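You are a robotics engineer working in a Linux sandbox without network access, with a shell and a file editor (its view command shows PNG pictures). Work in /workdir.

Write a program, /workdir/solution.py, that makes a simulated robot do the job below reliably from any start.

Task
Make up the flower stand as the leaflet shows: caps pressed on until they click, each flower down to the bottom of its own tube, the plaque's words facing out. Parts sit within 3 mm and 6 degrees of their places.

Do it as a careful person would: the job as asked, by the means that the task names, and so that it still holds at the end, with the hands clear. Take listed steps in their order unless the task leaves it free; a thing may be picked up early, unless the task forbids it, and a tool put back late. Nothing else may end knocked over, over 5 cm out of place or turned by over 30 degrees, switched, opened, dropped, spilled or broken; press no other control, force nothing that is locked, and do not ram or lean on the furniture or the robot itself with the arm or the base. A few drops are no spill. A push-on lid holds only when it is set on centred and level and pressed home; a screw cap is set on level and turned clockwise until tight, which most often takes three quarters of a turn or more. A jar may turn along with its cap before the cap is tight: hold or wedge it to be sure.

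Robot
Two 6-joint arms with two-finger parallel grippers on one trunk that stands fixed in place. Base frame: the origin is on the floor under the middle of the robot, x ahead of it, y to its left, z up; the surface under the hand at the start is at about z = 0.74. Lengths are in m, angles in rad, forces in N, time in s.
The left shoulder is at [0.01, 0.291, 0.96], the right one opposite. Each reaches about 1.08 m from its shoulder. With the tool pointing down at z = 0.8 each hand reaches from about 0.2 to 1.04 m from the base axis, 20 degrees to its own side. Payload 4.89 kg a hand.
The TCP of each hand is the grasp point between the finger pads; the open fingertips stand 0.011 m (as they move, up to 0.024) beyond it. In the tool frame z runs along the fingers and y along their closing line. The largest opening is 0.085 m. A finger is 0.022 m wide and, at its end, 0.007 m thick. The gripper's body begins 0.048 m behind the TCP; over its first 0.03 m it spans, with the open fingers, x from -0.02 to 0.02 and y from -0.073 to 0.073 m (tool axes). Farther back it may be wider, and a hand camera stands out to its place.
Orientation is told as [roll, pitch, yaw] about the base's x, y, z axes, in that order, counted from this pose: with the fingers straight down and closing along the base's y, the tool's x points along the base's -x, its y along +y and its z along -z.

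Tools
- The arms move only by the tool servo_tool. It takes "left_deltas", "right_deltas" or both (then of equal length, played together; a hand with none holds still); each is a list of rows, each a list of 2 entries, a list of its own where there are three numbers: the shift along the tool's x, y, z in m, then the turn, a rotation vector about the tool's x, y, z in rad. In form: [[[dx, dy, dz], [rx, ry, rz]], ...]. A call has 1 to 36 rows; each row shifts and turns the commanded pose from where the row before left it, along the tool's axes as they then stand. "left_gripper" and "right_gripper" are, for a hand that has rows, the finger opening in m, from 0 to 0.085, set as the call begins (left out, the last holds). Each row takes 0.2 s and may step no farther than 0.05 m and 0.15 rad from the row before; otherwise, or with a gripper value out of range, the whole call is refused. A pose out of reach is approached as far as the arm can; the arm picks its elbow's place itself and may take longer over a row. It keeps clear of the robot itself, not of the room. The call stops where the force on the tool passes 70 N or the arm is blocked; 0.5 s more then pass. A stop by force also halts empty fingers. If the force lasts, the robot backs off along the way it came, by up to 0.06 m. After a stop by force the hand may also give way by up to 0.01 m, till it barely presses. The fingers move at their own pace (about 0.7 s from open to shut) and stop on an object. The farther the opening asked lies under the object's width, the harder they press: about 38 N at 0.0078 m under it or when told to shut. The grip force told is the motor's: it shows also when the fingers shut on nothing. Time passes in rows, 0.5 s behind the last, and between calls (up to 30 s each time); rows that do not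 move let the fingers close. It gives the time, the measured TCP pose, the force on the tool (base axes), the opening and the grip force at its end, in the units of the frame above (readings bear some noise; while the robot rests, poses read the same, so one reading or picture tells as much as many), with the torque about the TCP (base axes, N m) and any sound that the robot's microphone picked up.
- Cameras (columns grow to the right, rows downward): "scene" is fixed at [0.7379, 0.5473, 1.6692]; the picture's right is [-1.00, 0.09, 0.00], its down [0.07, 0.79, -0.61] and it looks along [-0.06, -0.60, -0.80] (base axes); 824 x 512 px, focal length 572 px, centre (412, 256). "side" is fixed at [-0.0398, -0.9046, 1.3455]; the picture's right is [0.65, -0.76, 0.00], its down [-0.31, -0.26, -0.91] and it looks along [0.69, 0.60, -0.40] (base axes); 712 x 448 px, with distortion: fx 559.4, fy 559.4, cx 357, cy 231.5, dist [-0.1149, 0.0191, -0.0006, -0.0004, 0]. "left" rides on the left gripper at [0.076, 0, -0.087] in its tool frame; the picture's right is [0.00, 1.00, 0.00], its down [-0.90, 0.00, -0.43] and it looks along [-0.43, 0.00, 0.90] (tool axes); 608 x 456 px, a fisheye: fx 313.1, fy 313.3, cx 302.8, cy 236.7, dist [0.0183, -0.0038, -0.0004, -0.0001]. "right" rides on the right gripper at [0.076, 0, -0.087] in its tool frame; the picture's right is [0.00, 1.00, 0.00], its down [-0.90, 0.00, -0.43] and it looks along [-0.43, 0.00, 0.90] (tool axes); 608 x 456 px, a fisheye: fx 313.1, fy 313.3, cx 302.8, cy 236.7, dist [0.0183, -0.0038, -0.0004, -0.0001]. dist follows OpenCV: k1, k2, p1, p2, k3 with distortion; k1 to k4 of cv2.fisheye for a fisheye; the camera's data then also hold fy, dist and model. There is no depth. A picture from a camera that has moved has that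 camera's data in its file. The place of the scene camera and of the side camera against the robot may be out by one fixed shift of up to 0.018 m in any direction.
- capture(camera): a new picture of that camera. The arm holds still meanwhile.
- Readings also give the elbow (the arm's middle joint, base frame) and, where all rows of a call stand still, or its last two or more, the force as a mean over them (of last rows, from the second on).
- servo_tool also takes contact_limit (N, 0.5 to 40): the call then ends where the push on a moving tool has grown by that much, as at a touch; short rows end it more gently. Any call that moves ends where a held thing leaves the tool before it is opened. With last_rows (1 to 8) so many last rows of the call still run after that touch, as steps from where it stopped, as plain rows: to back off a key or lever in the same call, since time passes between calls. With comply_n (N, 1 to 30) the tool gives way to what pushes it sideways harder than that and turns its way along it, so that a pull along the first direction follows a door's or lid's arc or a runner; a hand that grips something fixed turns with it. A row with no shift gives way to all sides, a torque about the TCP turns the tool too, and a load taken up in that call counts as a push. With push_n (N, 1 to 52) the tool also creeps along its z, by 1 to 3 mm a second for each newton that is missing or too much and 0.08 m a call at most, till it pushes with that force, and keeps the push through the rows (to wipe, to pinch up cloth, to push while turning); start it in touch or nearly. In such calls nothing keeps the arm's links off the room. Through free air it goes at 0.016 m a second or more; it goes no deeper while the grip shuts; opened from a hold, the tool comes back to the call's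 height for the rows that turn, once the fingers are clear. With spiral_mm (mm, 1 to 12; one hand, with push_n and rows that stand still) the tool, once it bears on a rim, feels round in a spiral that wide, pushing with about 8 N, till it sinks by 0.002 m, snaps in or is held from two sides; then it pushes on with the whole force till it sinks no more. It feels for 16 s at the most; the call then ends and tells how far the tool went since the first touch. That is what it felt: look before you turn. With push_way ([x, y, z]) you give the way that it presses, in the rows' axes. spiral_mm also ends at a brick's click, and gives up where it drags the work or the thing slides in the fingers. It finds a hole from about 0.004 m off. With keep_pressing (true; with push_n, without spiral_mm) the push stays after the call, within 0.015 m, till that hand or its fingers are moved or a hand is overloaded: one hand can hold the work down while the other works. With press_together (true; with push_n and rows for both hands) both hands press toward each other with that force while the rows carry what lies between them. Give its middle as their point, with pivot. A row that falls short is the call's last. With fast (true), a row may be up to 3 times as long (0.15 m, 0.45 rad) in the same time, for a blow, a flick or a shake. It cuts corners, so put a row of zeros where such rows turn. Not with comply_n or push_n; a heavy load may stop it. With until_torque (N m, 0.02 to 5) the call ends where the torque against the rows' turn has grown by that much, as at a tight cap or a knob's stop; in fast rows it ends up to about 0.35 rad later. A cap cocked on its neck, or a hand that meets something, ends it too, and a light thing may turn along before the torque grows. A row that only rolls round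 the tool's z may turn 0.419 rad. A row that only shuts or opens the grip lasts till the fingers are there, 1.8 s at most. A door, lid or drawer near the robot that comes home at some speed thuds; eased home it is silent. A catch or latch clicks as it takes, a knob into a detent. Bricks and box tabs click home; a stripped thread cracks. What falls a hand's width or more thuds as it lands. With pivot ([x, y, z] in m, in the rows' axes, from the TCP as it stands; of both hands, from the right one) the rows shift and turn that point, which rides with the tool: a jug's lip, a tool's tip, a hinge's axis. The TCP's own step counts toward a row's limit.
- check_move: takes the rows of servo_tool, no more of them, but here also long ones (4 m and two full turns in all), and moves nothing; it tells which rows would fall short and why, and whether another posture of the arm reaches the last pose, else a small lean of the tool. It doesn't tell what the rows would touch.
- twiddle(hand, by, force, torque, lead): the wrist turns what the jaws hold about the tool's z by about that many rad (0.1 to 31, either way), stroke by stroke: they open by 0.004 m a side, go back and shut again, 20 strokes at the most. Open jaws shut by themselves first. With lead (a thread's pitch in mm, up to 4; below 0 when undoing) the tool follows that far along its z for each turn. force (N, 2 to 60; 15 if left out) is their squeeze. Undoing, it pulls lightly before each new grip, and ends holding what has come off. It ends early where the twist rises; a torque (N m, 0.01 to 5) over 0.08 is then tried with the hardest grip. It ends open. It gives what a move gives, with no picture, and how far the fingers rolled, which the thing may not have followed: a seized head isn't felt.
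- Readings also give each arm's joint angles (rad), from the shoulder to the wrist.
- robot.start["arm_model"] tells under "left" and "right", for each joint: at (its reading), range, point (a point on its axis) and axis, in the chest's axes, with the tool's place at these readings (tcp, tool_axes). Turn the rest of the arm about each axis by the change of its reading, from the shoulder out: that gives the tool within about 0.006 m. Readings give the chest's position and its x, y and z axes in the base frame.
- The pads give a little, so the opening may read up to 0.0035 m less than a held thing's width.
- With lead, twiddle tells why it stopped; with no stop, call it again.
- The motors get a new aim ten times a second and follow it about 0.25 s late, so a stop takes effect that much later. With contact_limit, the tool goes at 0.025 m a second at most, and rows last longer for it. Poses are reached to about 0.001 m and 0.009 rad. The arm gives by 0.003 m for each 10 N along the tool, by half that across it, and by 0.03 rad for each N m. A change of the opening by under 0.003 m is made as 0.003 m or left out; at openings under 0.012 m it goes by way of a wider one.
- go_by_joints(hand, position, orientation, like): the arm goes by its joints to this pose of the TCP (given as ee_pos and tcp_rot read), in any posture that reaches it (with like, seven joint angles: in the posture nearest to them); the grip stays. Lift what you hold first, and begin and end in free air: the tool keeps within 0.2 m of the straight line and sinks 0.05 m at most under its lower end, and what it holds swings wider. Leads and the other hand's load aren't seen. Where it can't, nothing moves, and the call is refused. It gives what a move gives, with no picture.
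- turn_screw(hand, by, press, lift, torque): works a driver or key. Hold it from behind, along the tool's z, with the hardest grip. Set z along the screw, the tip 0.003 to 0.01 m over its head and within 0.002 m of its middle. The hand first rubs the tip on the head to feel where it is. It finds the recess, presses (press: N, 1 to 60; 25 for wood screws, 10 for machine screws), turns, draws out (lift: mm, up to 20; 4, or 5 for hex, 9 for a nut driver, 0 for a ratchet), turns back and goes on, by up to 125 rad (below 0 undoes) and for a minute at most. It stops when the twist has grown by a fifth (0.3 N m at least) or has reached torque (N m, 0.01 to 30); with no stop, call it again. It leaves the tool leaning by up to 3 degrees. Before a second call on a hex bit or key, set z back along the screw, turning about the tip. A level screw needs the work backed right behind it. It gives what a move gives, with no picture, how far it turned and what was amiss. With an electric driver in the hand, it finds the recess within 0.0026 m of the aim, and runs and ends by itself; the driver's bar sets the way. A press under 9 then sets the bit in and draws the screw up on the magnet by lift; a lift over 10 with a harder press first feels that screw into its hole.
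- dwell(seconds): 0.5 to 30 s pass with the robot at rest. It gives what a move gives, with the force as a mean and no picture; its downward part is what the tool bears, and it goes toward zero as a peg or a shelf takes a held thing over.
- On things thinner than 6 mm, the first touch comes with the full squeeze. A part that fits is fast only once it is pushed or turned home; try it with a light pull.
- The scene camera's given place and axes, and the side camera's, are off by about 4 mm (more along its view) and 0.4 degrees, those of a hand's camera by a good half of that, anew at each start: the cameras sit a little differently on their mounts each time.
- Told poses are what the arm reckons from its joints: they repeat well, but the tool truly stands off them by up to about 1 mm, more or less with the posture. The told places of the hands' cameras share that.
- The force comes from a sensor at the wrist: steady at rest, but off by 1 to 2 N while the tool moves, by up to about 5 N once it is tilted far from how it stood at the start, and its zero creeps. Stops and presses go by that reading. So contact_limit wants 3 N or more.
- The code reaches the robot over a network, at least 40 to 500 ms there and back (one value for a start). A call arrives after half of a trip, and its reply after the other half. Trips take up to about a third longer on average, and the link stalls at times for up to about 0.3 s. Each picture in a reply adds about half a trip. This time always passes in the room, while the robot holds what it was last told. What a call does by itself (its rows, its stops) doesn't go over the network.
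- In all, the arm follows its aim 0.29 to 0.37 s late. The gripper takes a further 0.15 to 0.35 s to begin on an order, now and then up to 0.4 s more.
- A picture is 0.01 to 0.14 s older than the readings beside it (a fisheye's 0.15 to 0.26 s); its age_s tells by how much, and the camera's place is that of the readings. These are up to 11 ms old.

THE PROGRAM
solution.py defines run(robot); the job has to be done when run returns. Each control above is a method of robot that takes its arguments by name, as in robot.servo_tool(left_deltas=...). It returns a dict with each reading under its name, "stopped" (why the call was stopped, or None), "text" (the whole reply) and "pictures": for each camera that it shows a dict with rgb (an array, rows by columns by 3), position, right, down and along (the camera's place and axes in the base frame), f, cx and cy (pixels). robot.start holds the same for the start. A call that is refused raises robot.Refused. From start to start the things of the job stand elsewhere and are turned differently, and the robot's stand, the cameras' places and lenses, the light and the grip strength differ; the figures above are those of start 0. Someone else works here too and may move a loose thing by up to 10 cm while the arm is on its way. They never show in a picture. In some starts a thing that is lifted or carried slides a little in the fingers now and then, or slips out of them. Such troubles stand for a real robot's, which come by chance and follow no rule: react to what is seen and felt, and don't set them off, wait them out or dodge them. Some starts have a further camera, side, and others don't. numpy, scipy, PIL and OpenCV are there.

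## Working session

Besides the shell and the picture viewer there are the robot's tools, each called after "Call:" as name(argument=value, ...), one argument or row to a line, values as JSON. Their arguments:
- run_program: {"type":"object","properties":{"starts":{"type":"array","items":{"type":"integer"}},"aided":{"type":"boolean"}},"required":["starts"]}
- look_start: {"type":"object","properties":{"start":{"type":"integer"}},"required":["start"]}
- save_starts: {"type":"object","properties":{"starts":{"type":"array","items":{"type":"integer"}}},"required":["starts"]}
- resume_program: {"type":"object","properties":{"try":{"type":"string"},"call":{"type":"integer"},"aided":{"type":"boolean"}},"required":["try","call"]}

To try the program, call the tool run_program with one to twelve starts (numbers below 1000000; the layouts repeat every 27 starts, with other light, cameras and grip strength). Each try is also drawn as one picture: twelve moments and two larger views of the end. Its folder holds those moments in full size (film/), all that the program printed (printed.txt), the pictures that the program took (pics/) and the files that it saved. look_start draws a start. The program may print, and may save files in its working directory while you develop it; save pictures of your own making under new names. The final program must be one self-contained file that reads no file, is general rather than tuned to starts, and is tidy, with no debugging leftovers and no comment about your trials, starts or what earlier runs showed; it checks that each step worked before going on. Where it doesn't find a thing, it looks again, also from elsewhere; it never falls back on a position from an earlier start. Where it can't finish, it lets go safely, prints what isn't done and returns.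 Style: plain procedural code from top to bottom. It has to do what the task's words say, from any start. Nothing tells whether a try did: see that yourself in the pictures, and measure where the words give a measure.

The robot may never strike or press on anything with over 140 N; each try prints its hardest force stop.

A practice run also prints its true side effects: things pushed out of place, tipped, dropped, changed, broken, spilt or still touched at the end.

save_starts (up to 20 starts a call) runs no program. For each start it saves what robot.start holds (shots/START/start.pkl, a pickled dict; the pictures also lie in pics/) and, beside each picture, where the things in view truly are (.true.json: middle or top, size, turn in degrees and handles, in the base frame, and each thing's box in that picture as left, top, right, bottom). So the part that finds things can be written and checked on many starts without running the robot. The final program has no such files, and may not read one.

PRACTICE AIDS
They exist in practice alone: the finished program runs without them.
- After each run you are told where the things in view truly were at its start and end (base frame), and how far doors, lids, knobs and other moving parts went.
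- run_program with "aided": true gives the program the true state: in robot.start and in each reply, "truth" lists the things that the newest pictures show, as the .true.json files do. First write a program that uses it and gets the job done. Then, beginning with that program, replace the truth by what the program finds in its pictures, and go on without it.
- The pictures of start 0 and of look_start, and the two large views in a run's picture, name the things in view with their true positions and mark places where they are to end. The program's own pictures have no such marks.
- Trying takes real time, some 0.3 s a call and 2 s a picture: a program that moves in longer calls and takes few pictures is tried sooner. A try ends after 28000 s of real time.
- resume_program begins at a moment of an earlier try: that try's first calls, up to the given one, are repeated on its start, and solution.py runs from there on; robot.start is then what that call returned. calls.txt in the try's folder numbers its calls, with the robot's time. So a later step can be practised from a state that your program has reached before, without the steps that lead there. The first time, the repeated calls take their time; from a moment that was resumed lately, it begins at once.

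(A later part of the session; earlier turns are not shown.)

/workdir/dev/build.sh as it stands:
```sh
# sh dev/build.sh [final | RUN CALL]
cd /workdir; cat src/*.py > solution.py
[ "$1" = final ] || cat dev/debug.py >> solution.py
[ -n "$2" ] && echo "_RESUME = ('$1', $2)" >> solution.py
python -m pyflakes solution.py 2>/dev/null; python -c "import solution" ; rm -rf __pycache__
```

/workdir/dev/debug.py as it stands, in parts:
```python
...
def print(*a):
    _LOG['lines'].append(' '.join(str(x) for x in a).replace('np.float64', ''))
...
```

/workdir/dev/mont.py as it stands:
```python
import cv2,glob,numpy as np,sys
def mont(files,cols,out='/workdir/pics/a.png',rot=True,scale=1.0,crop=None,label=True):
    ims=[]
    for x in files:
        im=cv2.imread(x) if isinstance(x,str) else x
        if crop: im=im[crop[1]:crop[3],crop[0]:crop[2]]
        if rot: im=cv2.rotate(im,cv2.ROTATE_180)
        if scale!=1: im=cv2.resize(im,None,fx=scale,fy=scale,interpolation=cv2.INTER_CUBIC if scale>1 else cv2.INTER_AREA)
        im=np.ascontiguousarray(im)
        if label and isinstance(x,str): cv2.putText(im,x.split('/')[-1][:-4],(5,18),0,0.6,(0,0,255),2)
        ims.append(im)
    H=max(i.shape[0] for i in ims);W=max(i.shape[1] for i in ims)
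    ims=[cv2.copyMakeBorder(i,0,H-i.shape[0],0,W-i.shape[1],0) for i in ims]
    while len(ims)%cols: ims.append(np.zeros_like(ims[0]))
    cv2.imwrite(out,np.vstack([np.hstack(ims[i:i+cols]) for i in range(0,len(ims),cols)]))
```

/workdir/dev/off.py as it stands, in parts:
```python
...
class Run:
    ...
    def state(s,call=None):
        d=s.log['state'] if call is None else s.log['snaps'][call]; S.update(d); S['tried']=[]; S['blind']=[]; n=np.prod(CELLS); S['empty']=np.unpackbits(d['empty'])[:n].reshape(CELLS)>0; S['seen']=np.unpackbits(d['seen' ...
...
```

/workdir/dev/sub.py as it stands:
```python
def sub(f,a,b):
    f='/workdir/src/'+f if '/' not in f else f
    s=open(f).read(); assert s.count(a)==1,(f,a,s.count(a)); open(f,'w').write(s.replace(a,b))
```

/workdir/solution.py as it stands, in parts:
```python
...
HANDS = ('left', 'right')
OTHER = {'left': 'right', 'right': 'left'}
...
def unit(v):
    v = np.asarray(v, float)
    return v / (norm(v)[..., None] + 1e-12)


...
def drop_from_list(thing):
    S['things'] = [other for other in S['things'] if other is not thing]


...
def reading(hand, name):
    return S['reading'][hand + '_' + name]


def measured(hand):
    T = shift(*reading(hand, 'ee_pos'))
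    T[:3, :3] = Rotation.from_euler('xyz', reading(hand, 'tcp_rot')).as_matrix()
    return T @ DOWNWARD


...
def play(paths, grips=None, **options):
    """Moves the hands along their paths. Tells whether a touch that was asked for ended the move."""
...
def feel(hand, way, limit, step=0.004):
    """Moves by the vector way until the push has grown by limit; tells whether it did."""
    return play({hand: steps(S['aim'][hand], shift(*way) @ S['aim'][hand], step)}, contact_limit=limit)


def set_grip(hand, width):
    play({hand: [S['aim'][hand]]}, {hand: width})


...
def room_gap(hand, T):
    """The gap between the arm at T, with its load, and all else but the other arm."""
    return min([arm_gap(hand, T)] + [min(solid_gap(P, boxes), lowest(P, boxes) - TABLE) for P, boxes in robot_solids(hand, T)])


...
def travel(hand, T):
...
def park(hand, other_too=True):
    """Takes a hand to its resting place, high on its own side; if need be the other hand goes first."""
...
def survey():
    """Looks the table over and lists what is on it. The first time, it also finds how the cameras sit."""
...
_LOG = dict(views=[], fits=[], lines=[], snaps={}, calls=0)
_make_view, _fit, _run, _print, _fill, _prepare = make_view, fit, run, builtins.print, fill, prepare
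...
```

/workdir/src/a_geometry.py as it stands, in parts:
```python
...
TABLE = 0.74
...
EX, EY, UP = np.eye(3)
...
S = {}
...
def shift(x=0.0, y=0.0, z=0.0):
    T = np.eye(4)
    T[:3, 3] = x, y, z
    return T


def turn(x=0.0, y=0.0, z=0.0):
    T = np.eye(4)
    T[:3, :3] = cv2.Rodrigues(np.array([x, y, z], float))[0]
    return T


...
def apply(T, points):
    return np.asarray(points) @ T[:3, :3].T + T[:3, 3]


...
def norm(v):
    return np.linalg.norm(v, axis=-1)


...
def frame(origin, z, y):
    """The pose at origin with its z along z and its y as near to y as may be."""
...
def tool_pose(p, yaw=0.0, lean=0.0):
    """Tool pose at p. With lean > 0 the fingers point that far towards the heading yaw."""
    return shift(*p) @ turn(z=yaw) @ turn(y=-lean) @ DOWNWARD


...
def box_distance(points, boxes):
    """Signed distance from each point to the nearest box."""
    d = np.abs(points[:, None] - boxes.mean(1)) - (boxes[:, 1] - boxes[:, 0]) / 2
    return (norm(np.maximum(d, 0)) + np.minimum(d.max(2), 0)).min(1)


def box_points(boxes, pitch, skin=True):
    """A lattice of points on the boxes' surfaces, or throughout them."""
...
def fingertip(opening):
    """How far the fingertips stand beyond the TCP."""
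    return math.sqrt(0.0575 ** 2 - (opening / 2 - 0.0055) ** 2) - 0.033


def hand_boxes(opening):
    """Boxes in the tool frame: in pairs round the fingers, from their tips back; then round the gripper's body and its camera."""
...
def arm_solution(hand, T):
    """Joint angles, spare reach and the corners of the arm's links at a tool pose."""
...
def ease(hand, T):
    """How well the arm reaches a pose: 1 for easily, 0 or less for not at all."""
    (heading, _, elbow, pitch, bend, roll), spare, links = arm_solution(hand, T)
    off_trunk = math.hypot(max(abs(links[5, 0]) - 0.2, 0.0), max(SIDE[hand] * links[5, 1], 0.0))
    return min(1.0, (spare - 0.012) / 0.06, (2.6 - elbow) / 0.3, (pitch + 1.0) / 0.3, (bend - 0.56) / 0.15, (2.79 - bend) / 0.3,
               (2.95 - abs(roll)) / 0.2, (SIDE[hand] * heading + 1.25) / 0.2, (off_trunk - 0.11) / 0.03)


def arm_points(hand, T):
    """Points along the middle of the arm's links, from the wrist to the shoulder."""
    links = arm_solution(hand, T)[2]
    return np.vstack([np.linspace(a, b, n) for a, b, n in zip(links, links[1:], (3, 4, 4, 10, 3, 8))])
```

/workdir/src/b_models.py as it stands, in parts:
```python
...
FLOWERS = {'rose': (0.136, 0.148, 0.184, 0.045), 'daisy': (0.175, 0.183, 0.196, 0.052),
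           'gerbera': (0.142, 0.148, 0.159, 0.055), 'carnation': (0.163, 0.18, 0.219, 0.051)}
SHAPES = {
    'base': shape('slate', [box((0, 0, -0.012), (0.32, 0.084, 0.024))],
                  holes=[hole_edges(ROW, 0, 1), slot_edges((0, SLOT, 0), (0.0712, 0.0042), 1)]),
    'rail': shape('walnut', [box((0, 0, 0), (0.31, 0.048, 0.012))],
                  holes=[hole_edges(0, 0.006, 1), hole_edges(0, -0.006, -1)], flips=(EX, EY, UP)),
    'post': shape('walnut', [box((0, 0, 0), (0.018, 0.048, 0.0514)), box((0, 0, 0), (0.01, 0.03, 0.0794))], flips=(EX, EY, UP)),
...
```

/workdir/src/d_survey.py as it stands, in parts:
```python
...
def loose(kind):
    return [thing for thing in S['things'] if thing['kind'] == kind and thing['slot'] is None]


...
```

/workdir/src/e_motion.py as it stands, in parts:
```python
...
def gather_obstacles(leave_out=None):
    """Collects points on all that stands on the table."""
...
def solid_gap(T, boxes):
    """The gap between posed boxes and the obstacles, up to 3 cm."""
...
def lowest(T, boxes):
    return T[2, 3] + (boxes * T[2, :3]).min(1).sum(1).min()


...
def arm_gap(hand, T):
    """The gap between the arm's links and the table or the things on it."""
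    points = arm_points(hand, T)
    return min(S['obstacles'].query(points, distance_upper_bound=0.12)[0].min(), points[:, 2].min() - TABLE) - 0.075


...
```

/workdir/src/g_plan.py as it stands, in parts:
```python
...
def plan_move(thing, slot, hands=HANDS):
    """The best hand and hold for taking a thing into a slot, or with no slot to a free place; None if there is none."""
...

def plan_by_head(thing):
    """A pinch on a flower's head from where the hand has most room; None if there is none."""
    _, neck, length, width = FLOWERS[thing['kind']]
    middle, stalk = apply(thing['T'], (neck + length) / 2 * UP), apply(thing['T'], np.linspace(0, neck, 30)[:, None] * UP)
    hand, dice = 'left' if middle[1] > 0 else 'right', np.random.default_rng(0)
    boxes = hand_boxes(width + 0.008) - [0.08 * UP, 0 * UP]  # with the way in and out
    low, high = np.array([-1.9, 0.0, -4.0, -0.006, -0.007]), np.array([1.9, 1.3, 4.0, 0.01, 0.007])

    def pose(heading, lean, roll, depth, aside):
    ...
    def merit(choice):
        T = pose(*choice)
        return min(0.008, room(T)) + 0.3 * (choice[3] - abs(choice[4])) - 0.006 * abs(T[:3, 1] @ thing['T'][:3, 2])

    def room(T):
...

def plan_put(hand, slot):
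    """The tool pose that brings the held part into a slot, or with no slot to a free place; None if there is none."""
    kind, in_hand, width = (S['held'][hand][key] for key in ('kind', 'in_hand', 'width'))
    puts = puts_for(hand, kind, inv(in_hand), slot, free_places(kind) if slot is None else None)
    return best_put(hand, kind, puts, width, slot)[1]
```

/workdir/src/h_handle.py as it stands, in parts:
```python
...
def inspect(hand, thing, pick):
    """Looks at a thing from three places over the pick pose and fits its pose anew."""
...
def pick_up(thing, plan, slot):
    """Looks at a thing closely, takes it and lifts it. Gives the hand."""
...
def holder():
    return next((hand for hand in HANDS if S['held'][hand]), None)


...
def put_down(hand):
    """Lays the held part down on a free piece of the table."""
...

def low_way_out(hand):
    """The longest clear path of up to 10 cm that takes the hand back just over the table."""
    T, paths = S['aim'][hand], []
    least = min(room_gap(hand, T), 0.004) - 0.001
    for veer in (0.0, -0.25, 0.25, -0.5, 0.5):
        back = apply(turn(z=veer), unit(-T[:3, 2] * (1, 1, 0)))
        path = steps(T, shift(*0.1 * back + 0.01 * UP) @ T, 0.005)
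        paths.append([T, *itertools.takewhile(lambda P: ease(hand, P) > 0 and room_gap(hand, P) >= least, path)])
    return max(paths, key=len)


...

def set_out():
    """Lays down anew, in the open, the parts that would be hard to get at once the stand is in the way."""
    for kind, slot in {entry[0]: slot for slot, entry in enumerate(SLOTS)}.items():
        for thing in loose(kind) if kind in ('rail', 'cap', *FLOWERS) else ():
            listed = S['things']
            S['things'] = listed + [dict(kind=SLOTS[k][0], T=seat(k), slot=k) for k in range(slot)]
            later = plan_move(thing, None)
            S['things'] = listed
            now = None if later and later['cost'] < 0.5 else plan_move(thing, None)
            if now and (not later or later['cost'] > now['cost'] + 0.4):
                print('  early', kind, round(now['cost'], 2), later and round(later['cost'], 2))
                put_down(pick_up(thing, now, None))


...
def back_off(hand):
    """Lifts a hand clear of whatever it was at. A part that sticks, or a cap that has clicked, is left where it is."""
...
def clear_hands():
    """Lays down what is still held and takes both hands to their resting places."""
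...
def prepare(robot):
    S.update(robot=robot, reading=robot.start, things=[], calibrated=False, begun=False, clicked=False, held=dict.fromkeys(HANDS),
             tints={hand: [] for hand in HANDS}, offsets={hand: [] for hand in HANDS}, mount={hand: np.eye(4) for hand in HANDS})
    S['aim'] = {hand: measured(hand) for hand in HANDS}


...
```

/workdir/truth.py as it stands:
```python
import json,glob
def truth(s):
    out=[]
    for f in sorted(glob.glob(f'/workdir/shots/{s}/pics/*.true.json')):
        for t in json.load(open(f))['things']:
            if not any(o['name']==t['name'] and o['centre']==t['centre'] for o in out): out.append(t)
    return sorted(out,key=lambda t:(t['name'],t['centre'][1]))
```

View /workdir/pics/a.png

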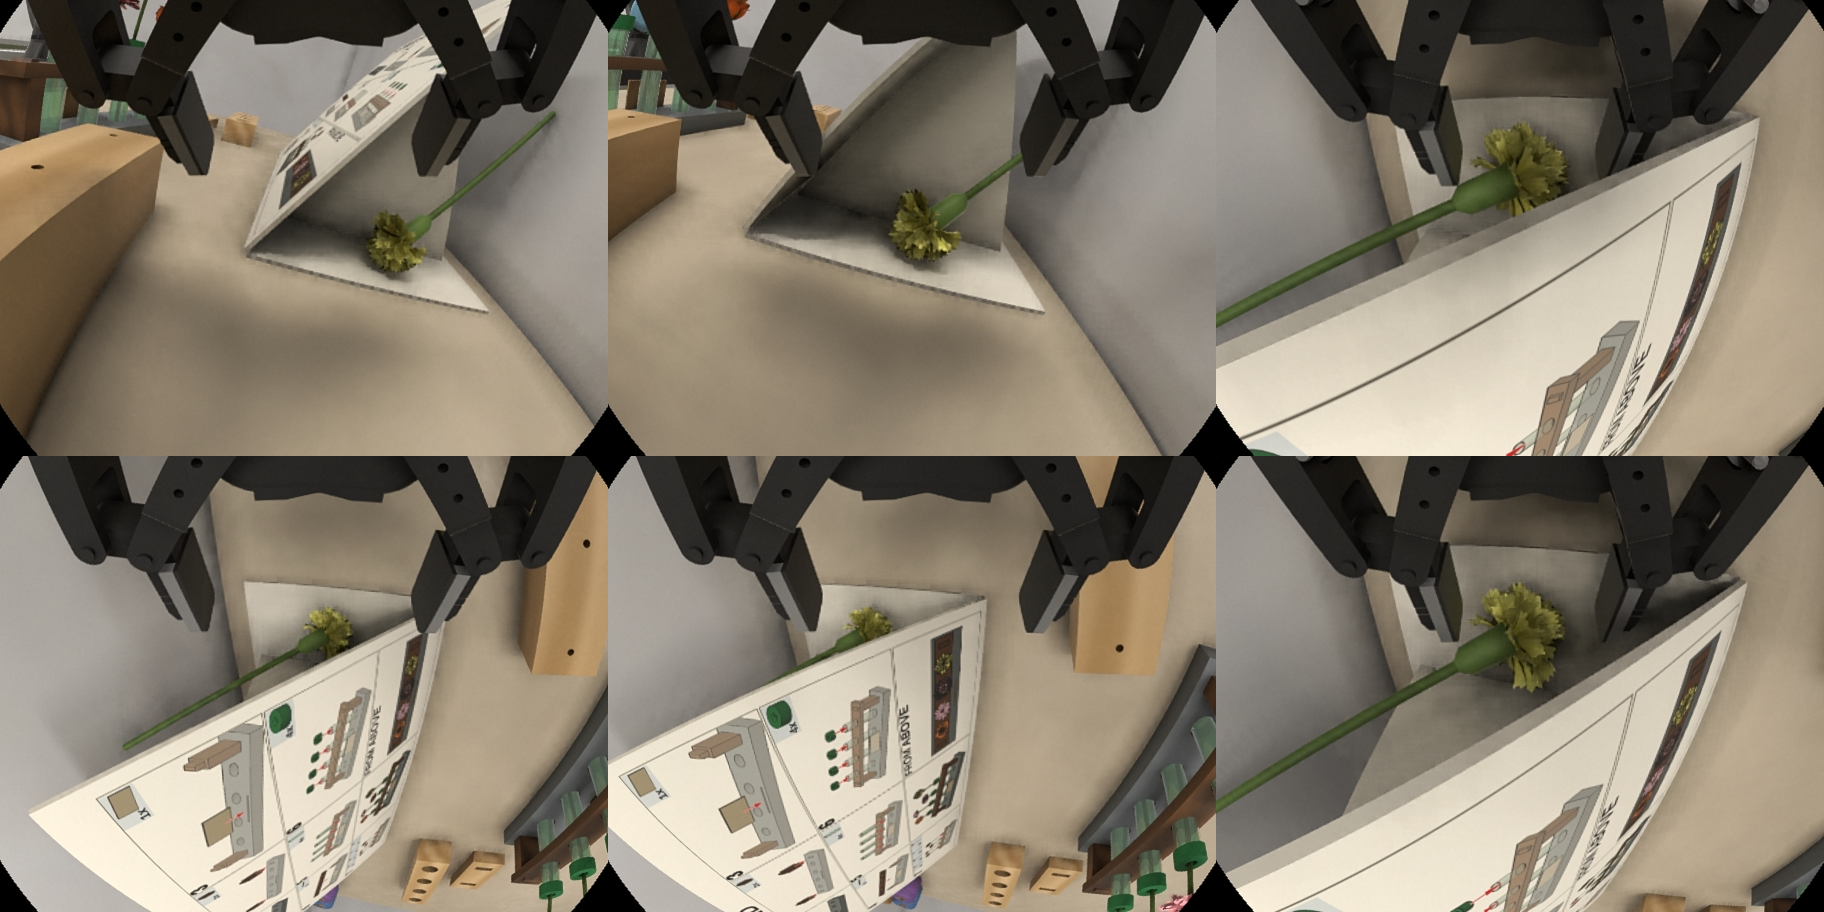

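```bash
cd /workdir && cat > /tmp/a.py <<'E'
exec(open('/workdir/dev/off.py').read())
np.set_printoptions(precision=3)
for run,call in (('046_start68',811),('046_start95',742)):
    R=Run(run); R.state(call)
    th=loose('carnation')[0]; T=th['T']
    print('tip',T[:3,3],'head',apply(T,0.2*UP),'axis',T[:3,2])
    L=loose('leaflet')[0]['T']; print('leaflet corners',apply(L,[(0.21,0,-0.157),(0.21,0,0.157),(-0.21,0,-0.157),(-0.21,0,0.157)]))
    gather_obstacles(th)
    dice=np.random.default_rng(0)
    for wide in (0.012,0.02):
      boxes=hand_boxes(wide)-[0.03*UP,0*UP]
      def pose(z,az,lean,depth,side):
        G=turn(z=az)@frame(z*UP,-turn(*EY*lean)[:3,2],np.sign(side)*EY)@shift(z=depth-fingertip(0.005))
        return T@G
      head=apply(T,box_points(SHAPES['carnation']['boxes'][2:],0.01))
      def room(P):
        e=ease('right',P)
        if e<0.05: return -1+0.1*e
        return min(solid_gap(P,boxes),arm_gap('right',P),lowest(P,boxes)-TABLE-0.003,box_distance(apply(inv(P),head),boxes).min())
      low,high=np.array([0.005,-4,0.6,0.005,-1]),np.array([0.16,4,2.6,0.012,1])
      ch=dice.uniform(low,high,(8000,5))
      for spread in np.geomspace(0.04,0.005,8):
        best=np.array(sorted(ch,key=lambda c:room(pose(*c)),reverse=True)[:15])
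        ch=np.vstack([best,np.clip(np.tile(best,(15,1))+dice.normal(0,spread,(225,5))*(high-low),low,high)])
      P=pose(*best[0]); print(wide,'gap',round(room(P)*1e3,1),best[0],'pos',P[:3,3],'z',P[:3,2],'y',P[:3,1],'ease',ease('right',P),'solid',solid_gap(P,boxes),'arm',arm_gap('right',P))
E
python /tmp/a.py | cut -c1-260
```

```text
tip [ 1.147 -0.214  0.918] head [ 1.025 -0.239  0.761] axis [-0.606 -0.125 -0.785]
leaflet corners [[ 0.924 -0.268  0.746]
 [ 1.081 -0.27   1.018]
 [ 0.93   0.152  0.746]
 [ 1.086  0.15   1.018]]
0.012 gap -10.8 [ 0.16  -3.967  1.587  0.006  0.315] pos [ 1.043 -0.249  0.801] z [ 0.364  0.825 -0.433] y [-0.702  0.548  0.455] ease 0.06088814823291839 solid -0.010796882726621375 arm -0.010566058291725508
0.02 gap -12.3 [ 0.152  2.342  1.567  0.007 -0.871] pos [ 1.048 -0.248  0.807] z [ 0.395  0.813 -0.428] y [ 0.692 -0.57  -0.444] ease 0.055680007963114224 solid -0.012339385572565247 arm -0.011563940884865273
tip [ 1.147 -0.212  0.916] head [ 1.025 -0.239  0.76 ] axis [-0.612 -0.133 -0.78 ]
leaflet corners [[ 0.925 -0.269  0.746]
 [ 1.082 -0.271  1.018]
 [ 0.931  0.151  0.746]
 [ 1.087  0.149  1.018]]
0.012 gap -12.1 [ 0.16  -3.951  1.59   0.007  0.976] pos [ 1.043 -0.248  0.799] z [ 0.361  0.818 -0.447] y [-0.698  0.555  0.453] ease 0.062142348139967246 solid -0.012053765866274917 arm -0.00795027992009803
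0.02 gap -11.5 [ 0.16  -3.944  1.583  0.006 -0.421] pos [ 1.043 -0.248  0.799] z [ 0.37   0.816 -0.444] y [ 0.695 -0.56  -0.45 ] ease 0.08500898243378759 solid -0.011463786405053949 arm -0.010255579933195966
```

```bash
cd /workdir && cat > /tmp/a.py <<'E'
exec(open('/workdir/dev/off.py').read())
np.set_printoptions(precision=3)
R=Run('046_start68'); R.state(811)
th=loose('carnation')[0]; T=th['T']
gather_obstacles(th)
def detail(P,boxes):
    pts=arm_points('right',P); d,i=S['obstacles'].query(pts); k=d.argmin()
    print('  arm',k,pts[k],'obst',S['obstacles'].data[i[k]],round(d[k]-0.075,4),'ease',round(ease('right',P),2),arm_solution('right',P)[:2])
    D=S['obstacles'].data; loc=apply(inv(P),D); m=norm(loc)<0.25
    for j,b in enumerate(boxes):
        g=box_distance(loc[m],b[None]); q=g.argmin()
        if g[q]<0.006: print('  box',j,round(g[q]*1e3,1),'at',D[m][q],'tool',loc[m][q], 'low',round(lowest(P,b[None])-TABLE,4))
    print('  lowest',lowest(P,boxes)-TABLE)
dice=np.random.default_rng(0)
for use_arm,emin in ((True,0.05),(False,0.05),(False,-0.15)):
      boxes=hand_boxes(0.012)
      def pose(z,az,lean,depth,side):
        G=turn(z=az)@frame(z*UP,-turn(*EY*lean)[:3,2],np.sign(side)*EY)@shift(z=depth-fingertip(0.005))
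        return T@G
      head=apply(T,box_points(SHAPES['carnation']['boxes'][2:],0.01))
      def room(P):
        e=ease('right',P)
        if e<emin: return -1+0.1*e
        return min(solid_gap(P,boxes),arm_gap('right',P)+0.02*(not use_arm),lowest(P,boxes)-TABLE-0.003,box_distance(apply(inv(P),head),boxes).min()+0.004)
      low,high=np.array([0.005,-4,0.6,0.005,-1]),np.array([0.172,4,2.6,0.012,1])
      ch=dice.uniform(low,high,(8000,5))
      for spread in np.geomspace(0.04,0.003,12):
        best=np.array(sorted(ch,key=lambda c:room(pose(*c)),reverse=True)[:15])
        ch=np.vstack([best,np.clip(np.tile(best,(15,1))+dice.normal(0,spread,(225,5))*(high-low),low,high)])
      P=pose(*best[0]); print('gap',round(room(P)*1e3,1),best[0],'pos',P[:3,3],'z',P[:3,2],'y',P[:3,1]); detail(P,boxes)
p=plan_by_head(th); gather_obstacles(th); print(p['pick']); detail(p['pick'],hand_boxes(p['opening']))
E
python /tmp/a.py | cut -c1-260
```

```text
gap -7.4 [0.171 2.302 1.66  0.005 0.615] pos [ 1.037 -0.251  0.793] z [ 0.308  0.82  -0.482] y [-0.707  0.536  0.461]
  arm 1 [ 0.976 -0.413  0.888] obst [ 1.04  -0.445  0.877] -0.0029 ease 0.05 (array([-0.182,  1.487,  0.386,  2.184,  2.611, -0.66 ]), 0.015148727690079244)
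  box 6 4.8 at [ 0.98  -0.269  0.835] tool [ 0.009  0.05  -0.052] low 0.055
  box 10 -7.4 at [ 0.982 -0.269  0.847] tool [-0.002  0.054 -0.057] low 0.03
  lowest -0.004246858812928078
gap -6.1 [ 0.171 -4.     1.566  0.006 -0.138] pos [ 1.036 -0.251  0.791] z [ 0.353  0.845 -0.401] y [ 0.714 -0.521 -0.469]
  arm 6 [ 0.862 -0.439  0.846] obst [ 0.86  -0.44   0.797] -0.0261 ease 0.1 (array([-0.191,  1.511,  0.423,  2.369,  2.684,  2.586]), 0.018187115590546643)
  box 7 2.5 at [ 0.974 -0.269  0.825] tool [-0.014 -0.051 -0.05 ] low 0.0509
  box 10 -6.1 at [ 0.982 -0.269  0.847] tool [ 0.009 -0.055 -0.056] low 0.023
  lowest 0.02298519830828516
gap -5.5 [ 0.168 -4.     1.561  0.005 -0.417] pos [ 1.038 -0.252  0.794] z [ 0.357  0.846 -0.397] y [ 0.714 -0.521 -0.469]
  arm 8 [ 0.855 -0.483  0.847] obst [ 0.855 -0.485  0.797] -0.0255 ease 0.08 (array([-0.191,  1.516,  0.409,  2.371,  2.687,  2.595]), 0.017004213438317484)
  box 7 2.8 at [ 0.974 -0.269  0.825] tool [-0.016 -0.051 -0.05 ] low 0.0534
  box 10 -5.5 at [ 0.982 -0.269  0.847] tool [ 0.006 -0.055 -0.056] low 0.0253
  lowest 0.02534410918962049
  head -0.6 [ 71.  47. -23.] [1.5 1. ]
[[ 0.179 -0.956  0.232  1.021]
 [-0.719  0.034  0.694 -0.253]
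 [-0.671 -0.292 -0.681  0.774]
 [ 0.     0.     0.     1.   ]]
  arm 1 [ 0.976 -0.39   0.908] obst [ 1.04  -0.445  0.877] 0.0152 ease 0.12 (array([-0.15 ,  1.411,  0.435,  2.029,  2.376, -1.73 ]), 0.01919396603681256)
  box 4 4.6 at [ 0.951 -0.269  0.784] tool [-0.008  0.064 -0.034] low 0.0189
  box 6 -0.5 at [ 0.957 -0.269  0.794] tool [-0.014  0.055 -0.039] low 0.0257
  box 8 0.2 at [ 0.963 -0.269  0.804] tool [-0.02   0.047 -0.045] low 0.0262
  box 10 3.3 at [ 0.959 -0.269  0.806] tool [-0.022  0.05  -0.047] low 0.0344
  lowest 0.002429333991740279
```

View /workdir/runs/046_start68/film.png

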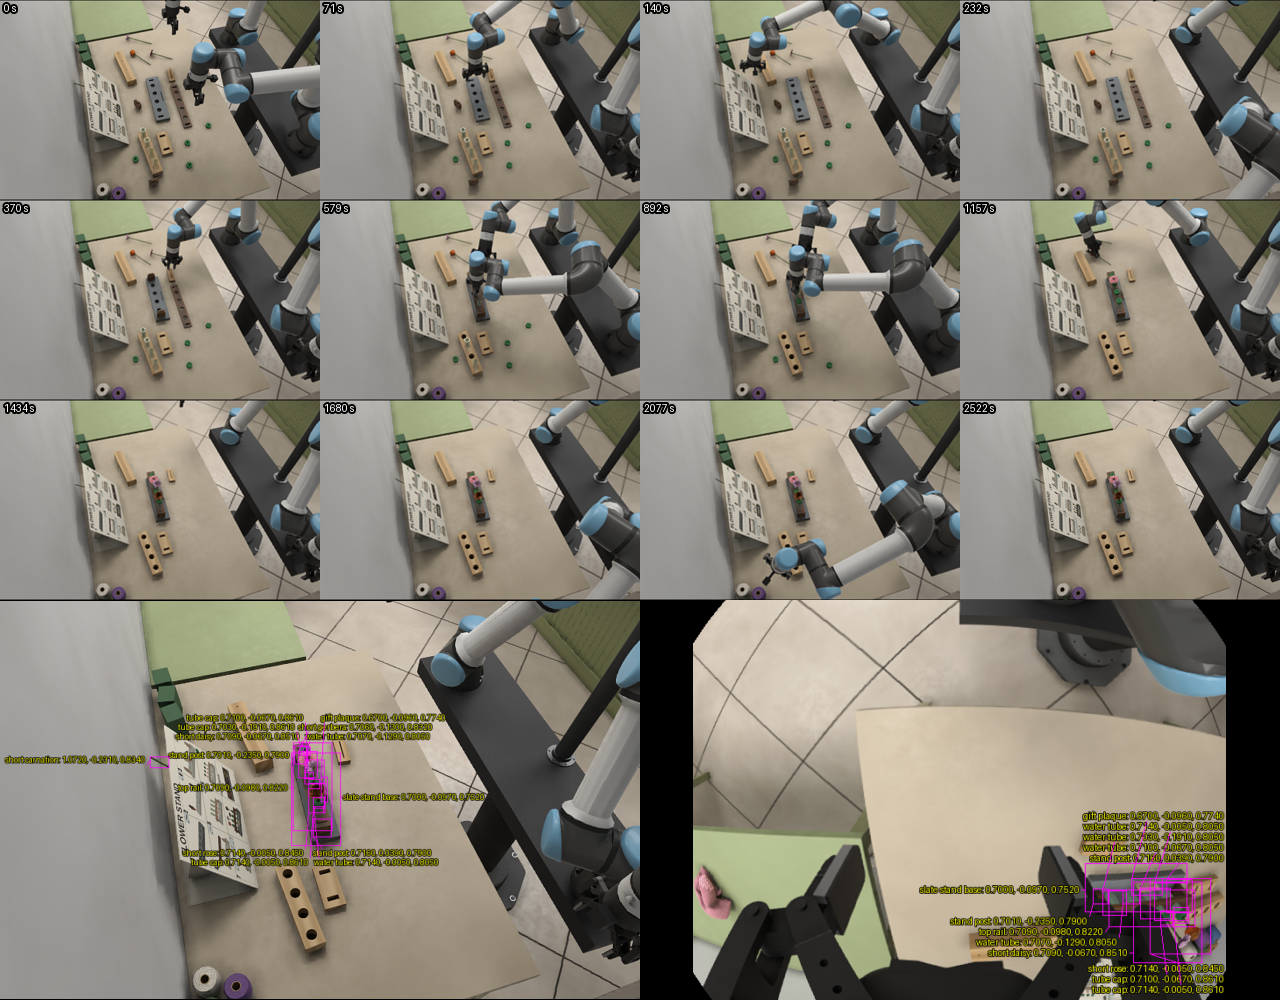

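```bash
cd /workdir && cp -r src dev/src_046 && cat > /tmp/e.py <<'E'
exec(open('/workdir/dev/sub.py').read())
s=open('/workdir/src/g_plan.py').read()
a=s.index('def plan_by_head'); b=s.index('def plan_put(')
new='''def plan_rake(thing):
    """A hand, and its pose with the shut fingers reaching over a flower's head from where there is most room; or None."""
    _, neck, length, width = FLOWERS[thing['kind']]
    middle, stalk = apply(thing['T'], (neck + length) / 2 * UP), apply(thing['T'], np.linspace(0, neck, 30)[:, None] * UP)
    hand, dice = 'left' if middle[1] > 0 else 'right', np.random.default_rng(0)
    boxes = hand_boxes(0.0) - [0.08 * UP, 0 * UP]  # with the way in and out
    low, high = np.array([-1.9, 0.3, -4.0, -0.008]), np.array([1.9, 1.2, 4.0, 0.008])

    def pose(heading, lean, roll, aside):
        return tool_pose(middle, heading, lean) @ shift(-width / 2 - 0.011, aside, 0.008 - fingertip(0.0)) @ turn(z=roll)

    def room(T):
        if ease(hand, T) < 0.1:
            return -1.0
        return min(min(solid_gap(P, boxes), arm_gap(hand, P), lowest(P, boxes) - TABLE - 0.003,
                       box_distance(apply(inv(P), stalk), boxes).min() - 0.003) for P in (T, shift(z=-0.012) @ T))

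    def merit(choice):
        return min(0.005, room(pose(*choice))) - 0.008 * choice[1] - 0.3 * abs(choice[3])

    gather_obstacles(thing)
    choices = dice.uniform(low, high, (2000, 4))
    for spread in np.geomspace(0.04, 0.005, 6):
        best = np.array(sorted(choices, key=merit, reverse=True)[:15])
        choices = np.vstack([best, np.clip(np.tile(best, (15, 1)) + dice.normal(0, spread, (225, 4)) * (high - low), low, high)])
    T = pose(*best[0])
    gap = room(T)
    print('  head', round(gap * 1000, 1), np.degrees(best[0][:3]).round(), (best[0][3:] * 1000).round(1))
    gather_obstacles()
    return (hand, T) if gap > -0.002 else None


'''
open('/workdir/src/g_plan.py','w').write(s[:a]+new+s[b:])
E
python /tmp/e.py; grep -n "FILL 15\|head\|drawn" runs/046_start65/log.txt runs/046_start92/log.txt | cut -c1-120; cat > /tmp/a.py <<'E'
exec(open('/workdir/dev/off.py').read())
np.set_printoptions(precision=3)
for run in ('046_start68','046_start95','046_start65','046_start92'):
    R=Run(run)
    calls=[int(l.split()[4]) for l in R.log['lines'] if l.startswith('FILL 15')]
    for call in (calls[0],calls[-1]):
        R.state(call)
        if not loose('carnation'): print(run,call,'none'); continue
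        th=loose('carnation')[0]; t=time.time()
        print(run,call,'tip',th['T'][:3,3],'head',apply(th['T'],0.2*UP))
        p=plan_rake(th); print('   ',p and (p[1][:3,3],p[1][:3,0],p[1][:3,2]),round(time.time()-t,1))
E
python /tmp/a.py | cut -c1-260
```

```text
runs/046_start65/log.txt:254:253 FILL 15 carnation call 855 t 1390
runs/046_start65/log.txt:255:254   head 8.3 [  52.   47. -182.] [ 7.  -0.3]
runs/046_start65/log.txt:257:256   head 8.1 [  56.   48. -179.] [7.5 2.6]
runs/046_start65/log.txt:263:262   drawn [-0. -0.  0.] 0.0
runs/046_start65/log.txt:268:267   head 8.2 [  57.   49. -178.] [7.4 0.9]
runs/046_start65/log.txt:271:270   head 8.1 [  56.   48. -178.] [ 7.7 -0.7]
runs/046_start65/log.txt:277:276   drawn [-0.035 -0.095  0.009] 1.6
runs/046_start92/log.txt:265:264 FILL 15 carnation call 962 t 1678
runs/046_start92/log.txt:266:265   head 8.2 [  57.   47. -177.] [ 7.9 -0.5]
runs/046_start92/log.txt:269:268   head 8.5 [  55.   47. -180.] [ 7.5 -1. ]
runs/046_start92/log.txt:274:273   drawn [-0.034 -0.095  0.01 ] 0.6
runs/046_start92/log.txt:285:284 FILL 15 carnation call 1059 t 1837
runs/046_start92/log.txt:286:285   head 8.3 [  51.   45. -181.] [0.7 0.2]
runs/046_start92/log.txt:288:287   head 8.0 [  52.   44. -180.] [-0.2 -0.1]
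runs/046_start92/log.txt:295:294   drawn [-0.079 -0.06   0.009] 1.8
046_start68 811 tip [ 1.147 -0.214  0.918] head [ 1.025 -0.239  0.761]
  head -0.5 [ 72.  59. 117.] [-0.4]
    (array([ 1.028, -0.235,  0.801]), array([-0.772,  0.497,  0.395]), array([ 0.265,  0.818, -0.511])) 5.2
046_start68 1483 tip [ 1.139 -0.244  0.918] head [ 1.018 -0.219  0.761]
  head -3.5 [ 76.  66. -61.] [0.8]
    None 5.9
046_start95 742 tip [ 1.147 -0.212  0.916] head [ 1.025 -0.239  0.76 ]
  head 2.7 [ 74.  62. -57.] [3.]
    (array([ 1.023, -0.235,  0.8  ]), array([ 0.729, -0.483, -0.484]), array([ 0.248,  0.846, -0.472])) 5.2
046_start95 1402 tip [ 1.133 -0.192  0.916] head [ 1.012 -0.225  0.76 ]
  head -2.1 [ 71.  61. -61.] [0.3]
    None 6.6
046_start65 855 tip [ 1.187 -0.014  0.742] head [ 1.032 -0.138  0.765]
  head 5.2 [  4.  44. 100.] [-0.8]
    (array([ 1.048, -0.138,  0.801]), array([0.057, 0.991, 0.117]), array([ 0.688,  0.046, -0.724])) 3.6
046_start65 855 tip [ 1.187 -0.014  0.742] head [ 1.032 -0.138  0.765]
  head 5.2 [  4.  44. 100.] [-0.8]
    (array([ 1.048, -0.138,  0.801]), array([0.057, 0.991, 0.117]), array([ 0.688,  0.046, -0.724])) 3.7
046_start92 962 tip [ 1.189 -0.013  0.744] head [ 1.034 -0.137  0.765]
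  head 5.0 [ 12.  44. 112.] [-0.9]
    (array([ 1.049, -0.134,  0.802]), array([0.071, 0.962, 0.263]), array([ 0.674,  0.148, -0.724])) 3.6
046_start92 1059 tip [ 1.059 -0.042  0.755] head [ 1.071 -0.241  0.759]
  head 12.4 [  11.   41. -219.] [0.]
    (array([ 1.087, -0.237,  0.795]), array([0.456, 0.726, 0.515]), array([ 0.648,  0.126, -0.751])) 3.2
```

```bash
cd /workdir && cat > /tmp/a.py <<'E'
exec(open('/workdir/dev/off.py').read())
np.set_printoptions(precision=3)
def detail(P,boxes,stalk):
    pts=arm_points('right',P); d,i=S['obstacles'].query(pts); k=d.argmin()
    print('  arm',k,pts[k],'obst',S['obstacles'].data[i[k]],round(d[k]-0.075,4),'ease',round(ease('right',P),2),arm_solution('right',P)[:2])
    D=S['obstacles'].data; loc=apply(inv(P),D); m=norm(loc)<0.25
    for j,b in enumerate(boxes):
        g=box_distance(loc[m],b[None]); q=g.argmin()
        if g[q]<0.008: print('  box',j,round(g[q]*1e3,1),'at',D[m][q],'tool',loc[m][q], 'low',round(lowest(P,b[None])-TABLE,4))
    print('  lowest',lowest(P,boxes)-TABLE,'stalk',box_distance(apply(inv(P),stalk),boxes).min())
for run,call in (('046_start68',811),('046_start68',1483),('046_start95',742)):
    R=Run(run); R.state(call)
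    th=loose('carnation')[0]; T=th['T']
    stalk=apply(T,np.linspace(0,.18,30)[:,None]*UP)
    import re
    src=open('/workdir/src/g_plan.py').read(); src=src[src.index('def plan_rake'):src.index('def plan_put(')].replace('gap > -0.002','True'); exec(src)
    P=plan_rake(th)[1]; gather_obstacles(th)
    detail(P,hand_boxes(0)-[0.08*UP,0*UP],stalk); detail(shift(z=-0.012)@P,hand_boxes(0)-[0.08*UP,0*UP],stalk)
E
python /tmp/a.py | cut -c1-200
```

```text
  head -0.5 [ 72.  59. 117.] [-0.4]
  arm 1 [ 0.975 -0.396  0.902] obst [ 1.04  -0.445  0.877] 0.0097 ease 0.1 (array([-0.163,  1.443,  0.422,  2.111,  2.587,  0.766]), 0.018117572954986727)
  box 11 0.7 at [ 1.    -0.269  0.877] tool [ 0.034  0.032 -0.074] low 0.054
  box 12 5.3 at [ 0.994 -0.269  0.867] tool [ 0.035  0.021 -0.071] low 0.0948
  lowest 0.025477427284435472 stalk 0.007380895034118196
  arm 1 [ 0.975 -0.396  0.89 ] obst [ 1.04  -0.445  0.877] 0.0071 ease 0.09 (array([-0.163,  1.463,  0.411,  2.12 ,  2.587,  0.766]), 0.017135185849797008)
  box 11 0.1 at [ 0.997 -0.269  0.865] tool [ 0.036  0.03  -0.075] low 0.042
  box 12 -0.1 at [ 0.988 -0.269  0.857] tool [ 0.04   0.019 -0.073] low 0.0828
  lowest 0.013477427284435461 stalk 0.0025222048622454245
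  head -3.5 [ 76.  66. -61.] [0.8]
  arm 9 [ 0.851 -0.505  0.881] obst [ 0.85  -0.505  0.797] 0.0085 ease 0.11 (array([-0.164,  1.465,  0.427,  2.081,  2.715, -2.431]), 0.018536327136476904)
  box 1 6.7 at [ 1.02  -0.185  0.806] tool [-0.014 -0.013  0.029] low 0.0466
  box 8 4.9 at [ 0.98  -0.268  0.835] tool [-0.024  0.005 -0.066] low 0.0464
  box 9 4.4 at [ 0.991 -0.269  0.855] tool [-0.024 -0.017 -0.072] low 0.0624
  box 10 3.0 at [ 1.015 -0.269  0.895] tool [-0.023 -0.062 -0.083] low 0.0168
  box 11 -0.9 at [ 0.994 -0.269  0.867] tool [-0.027 -0.028 -0.076] low 0.0431
  lowest 0.016820414382222815 stalk 0.011025151566853363
  arm 9 [ 0.851 -0.505  0.869] obst [ 0.85  -0.505  0.797] -0.0035 ease 0.09 (array([-0.164,  1.487,  0.412,  2.088,  2.715, -2.431]), 0.01725973282852533)
  box 1 6.8 at [ 1.02  -0.185  0.794] tool [-0.013 -0.013  0.029] low 0.0346
  box 11 -2.9 at [ 0.988 -0.269  0.857] tool [-0.033 -0.027 -0.078] low 0.0311
  lowest 0.004820414382222804 stalk 0.005737165260703125
  head 2.7 [ 74.  62. -57.] [3.]
  arm 2 [ 0.963 -0.44   0.914] obst [ 1.045 -0.48   0.892] 0.0187 ease 0.11 (array([-0.171,  1.45 ,  0.428,  2.088,  2.638, -2.322]), 0.018565099856940548)
  box 11 3.2 at [ 1.001 -0.27   0.877] tool [-0.037 -0.034 -0.072] low 0.0474
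  lowest 0.022208048646482514 stalk 0.011675975563520137
  arm 9 [ 0.852 -0.511  0.881] obst [ 0.85  -0.51   0.797] 0.0087 ease 0.09 (array([-0.171,  1.471,  0.415,  2.096,  2.638, -2.322]), 0.017471011253957558)
  box 11 2.7 at [ 0.998 -0.27   0.865] tool [-0.038 -0.033 -0.072] low 0.0354
  lowest 0.010208048646482504 stalk 0.005860423232282429
```

```bash
cd /workdir && cat > /tmp/e.py <<'E'
exec(open('/workdir/dev/sub.py').read())
sub('g_plan.py',"""        return min(0.005, room(pose(*choice))) - 0.008 * choice[1] - 0.3 * abs(choice[3])
""","""        T = pose(*choice)
        return min(0.004, room(T)) - 0.004 * (choice[1] + T[:3, 2] @ thing['T'][:3, 2]) - 0.3 * abs(choice[3])
""")
sub('g_plan.py',"return (hand, T) if gap > -0.002 else None","return (hand, T) if gap > -0.005 else None")
s=open('/workdir/src/h_handle.py').read()
a=s.index('def low_way_out'); b=s.index('def set_out(')
new='''def rake(hand):
    """Sets the shut fingers on what is under them and draws them back level, rising a little whenever they press."""
    feel(hand, -0.018 * UP, 3, 0.003)
    start, back = S['aim'][hand], unit(-S['aim'][hand][:3, 2] * (1, 1, 0))
    print('  set on', measured(hand)[:3, 3].round(4), reading(hand, 'force'))
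    least = min(room_gap(hand, start), 0.004) - 0.002
    ways = itertools.takewhile(lambda d: room_gap(hand, shift(*d * back) @ start) >= least, np.arange(0.0, 0.1, 0.005))
    end = start[:3, 3] + max(ways) * back
    for _ in range(8):
        if not feel(hand, (end - S['aim'][hand][:3, 3]) * (1, 1, 0), 5):
            break
        print('  rake', ((measured(hand) - start)[:3, 3] * 1000).round(1), reading(hand, 'force'))
        play({hand: [shift(z=0.0025) @ S['aim'][hand]] * 2})
    print('  raked', ((measured(hand) - start)[:3, 3] * 1000).round(1), reading(hand, 'force'))


def draw_out(thing):
    """Rakes a flower whose stem is out of reach some way into the open, and looks anew. Tells whether it could try."""
    plan = plan_rake(thing)
    if plan:
        park(OTHER[plan[0]])
        inspect(plan[0], thing, plan[1])
        plan = plan_rake(thing)
    if not plan:
        return False
    hand, over = plan
    set_grip(hand, 0.0)
    travel(hand, over @ shift(z=-0.06))
    drop_from_list(thing)
    gather_obstacles()
    print('  in', feel(hand, 0.06 * over[:3, 2], 5, 0.005), ((measured(hand) - over)[:3, 3] * 1000).round(1), reading(hand, 'force'))
    rake(hand)
    feel(hand, 0.02 * UP - 0.05 * over[:3, 2], 8, 0.005)
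    survey()
    return True


'''
open('/workdir/src/h_handle.py','w').write(s[:a]+new+s[b:])
E
python /tmp/e.py; cat dev/exp21.py; cat > dev/exp22.py <<'E'


def _run(robot):
    prepare(robot)
    S['tried'], S['blind'] = [], []
    survey()
    for k in range(5):
        try:
            if not loose('carnation'):
                _print('not found'); survey(); continue
            th = loose('carnation')[0]
            p = plan_move(th, None)
            _print('tip', th['T'][:3, 3].round(3), 'head', apply(th['T'], 0.2 * UP).round(3), p and round(p['cost'], 2))
            if p:
                put_down(pick_up(th, p, None))
                _print('laid down')
                break
            n = len(_LOG['lines'])
            if not draw_out(th):
                _print('no plan', _LOG['lines'][-1])
                break
            _print(' '.join(' '.join(l.split()) for l in _LOG['lines'][n:] if l.startswith(('  head', '  in', '  set', '  rake'))))
        except Trouble as t:
            _print('TROUBLE', t)
            for h in HANDS: back_off(h)
            if holder(): break
            survey()
    clear_hands()
E
sh dev/build.sh; cat dev/exp22.py >> solution.py; python -m pyflakes solution.py
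```

```text
def _run(robot):
    prepare(robot); survey(); S['tried'] = []
    hard = not plan_move(loose('carnation')[0], None)
    for kind in ['carnation'] if hard else FLOWERS:
        for attempt in range(3):
            try:
                if attempt:
                    for hand in HANDS: back_off(hand)
                    if holder(): put_down(holder())
                    survey()
                thing = loose(kind)[0]
                plan = plan_by_head(thing)
                if not plan:
                    _print(kind, 'no plan'); break
                hand = pick_up(thing, plan, None)
                look(hand)
                put_down(hand)
                thing = loose(kind)[0]; plan = plan_move(thing, None)
                inspect(plan['hand'], thing, plan['pick'])
                break
            except Trouble as t:
                print('TROUBLE', t)
    clear_hands()
    _print(' ; '.join(l.strip() for l in _LOG['lines'] if l.startswith(('  stage', '  head', '  look', '  there', 'TROU'))))
python3.13: No module named pyflakes
```

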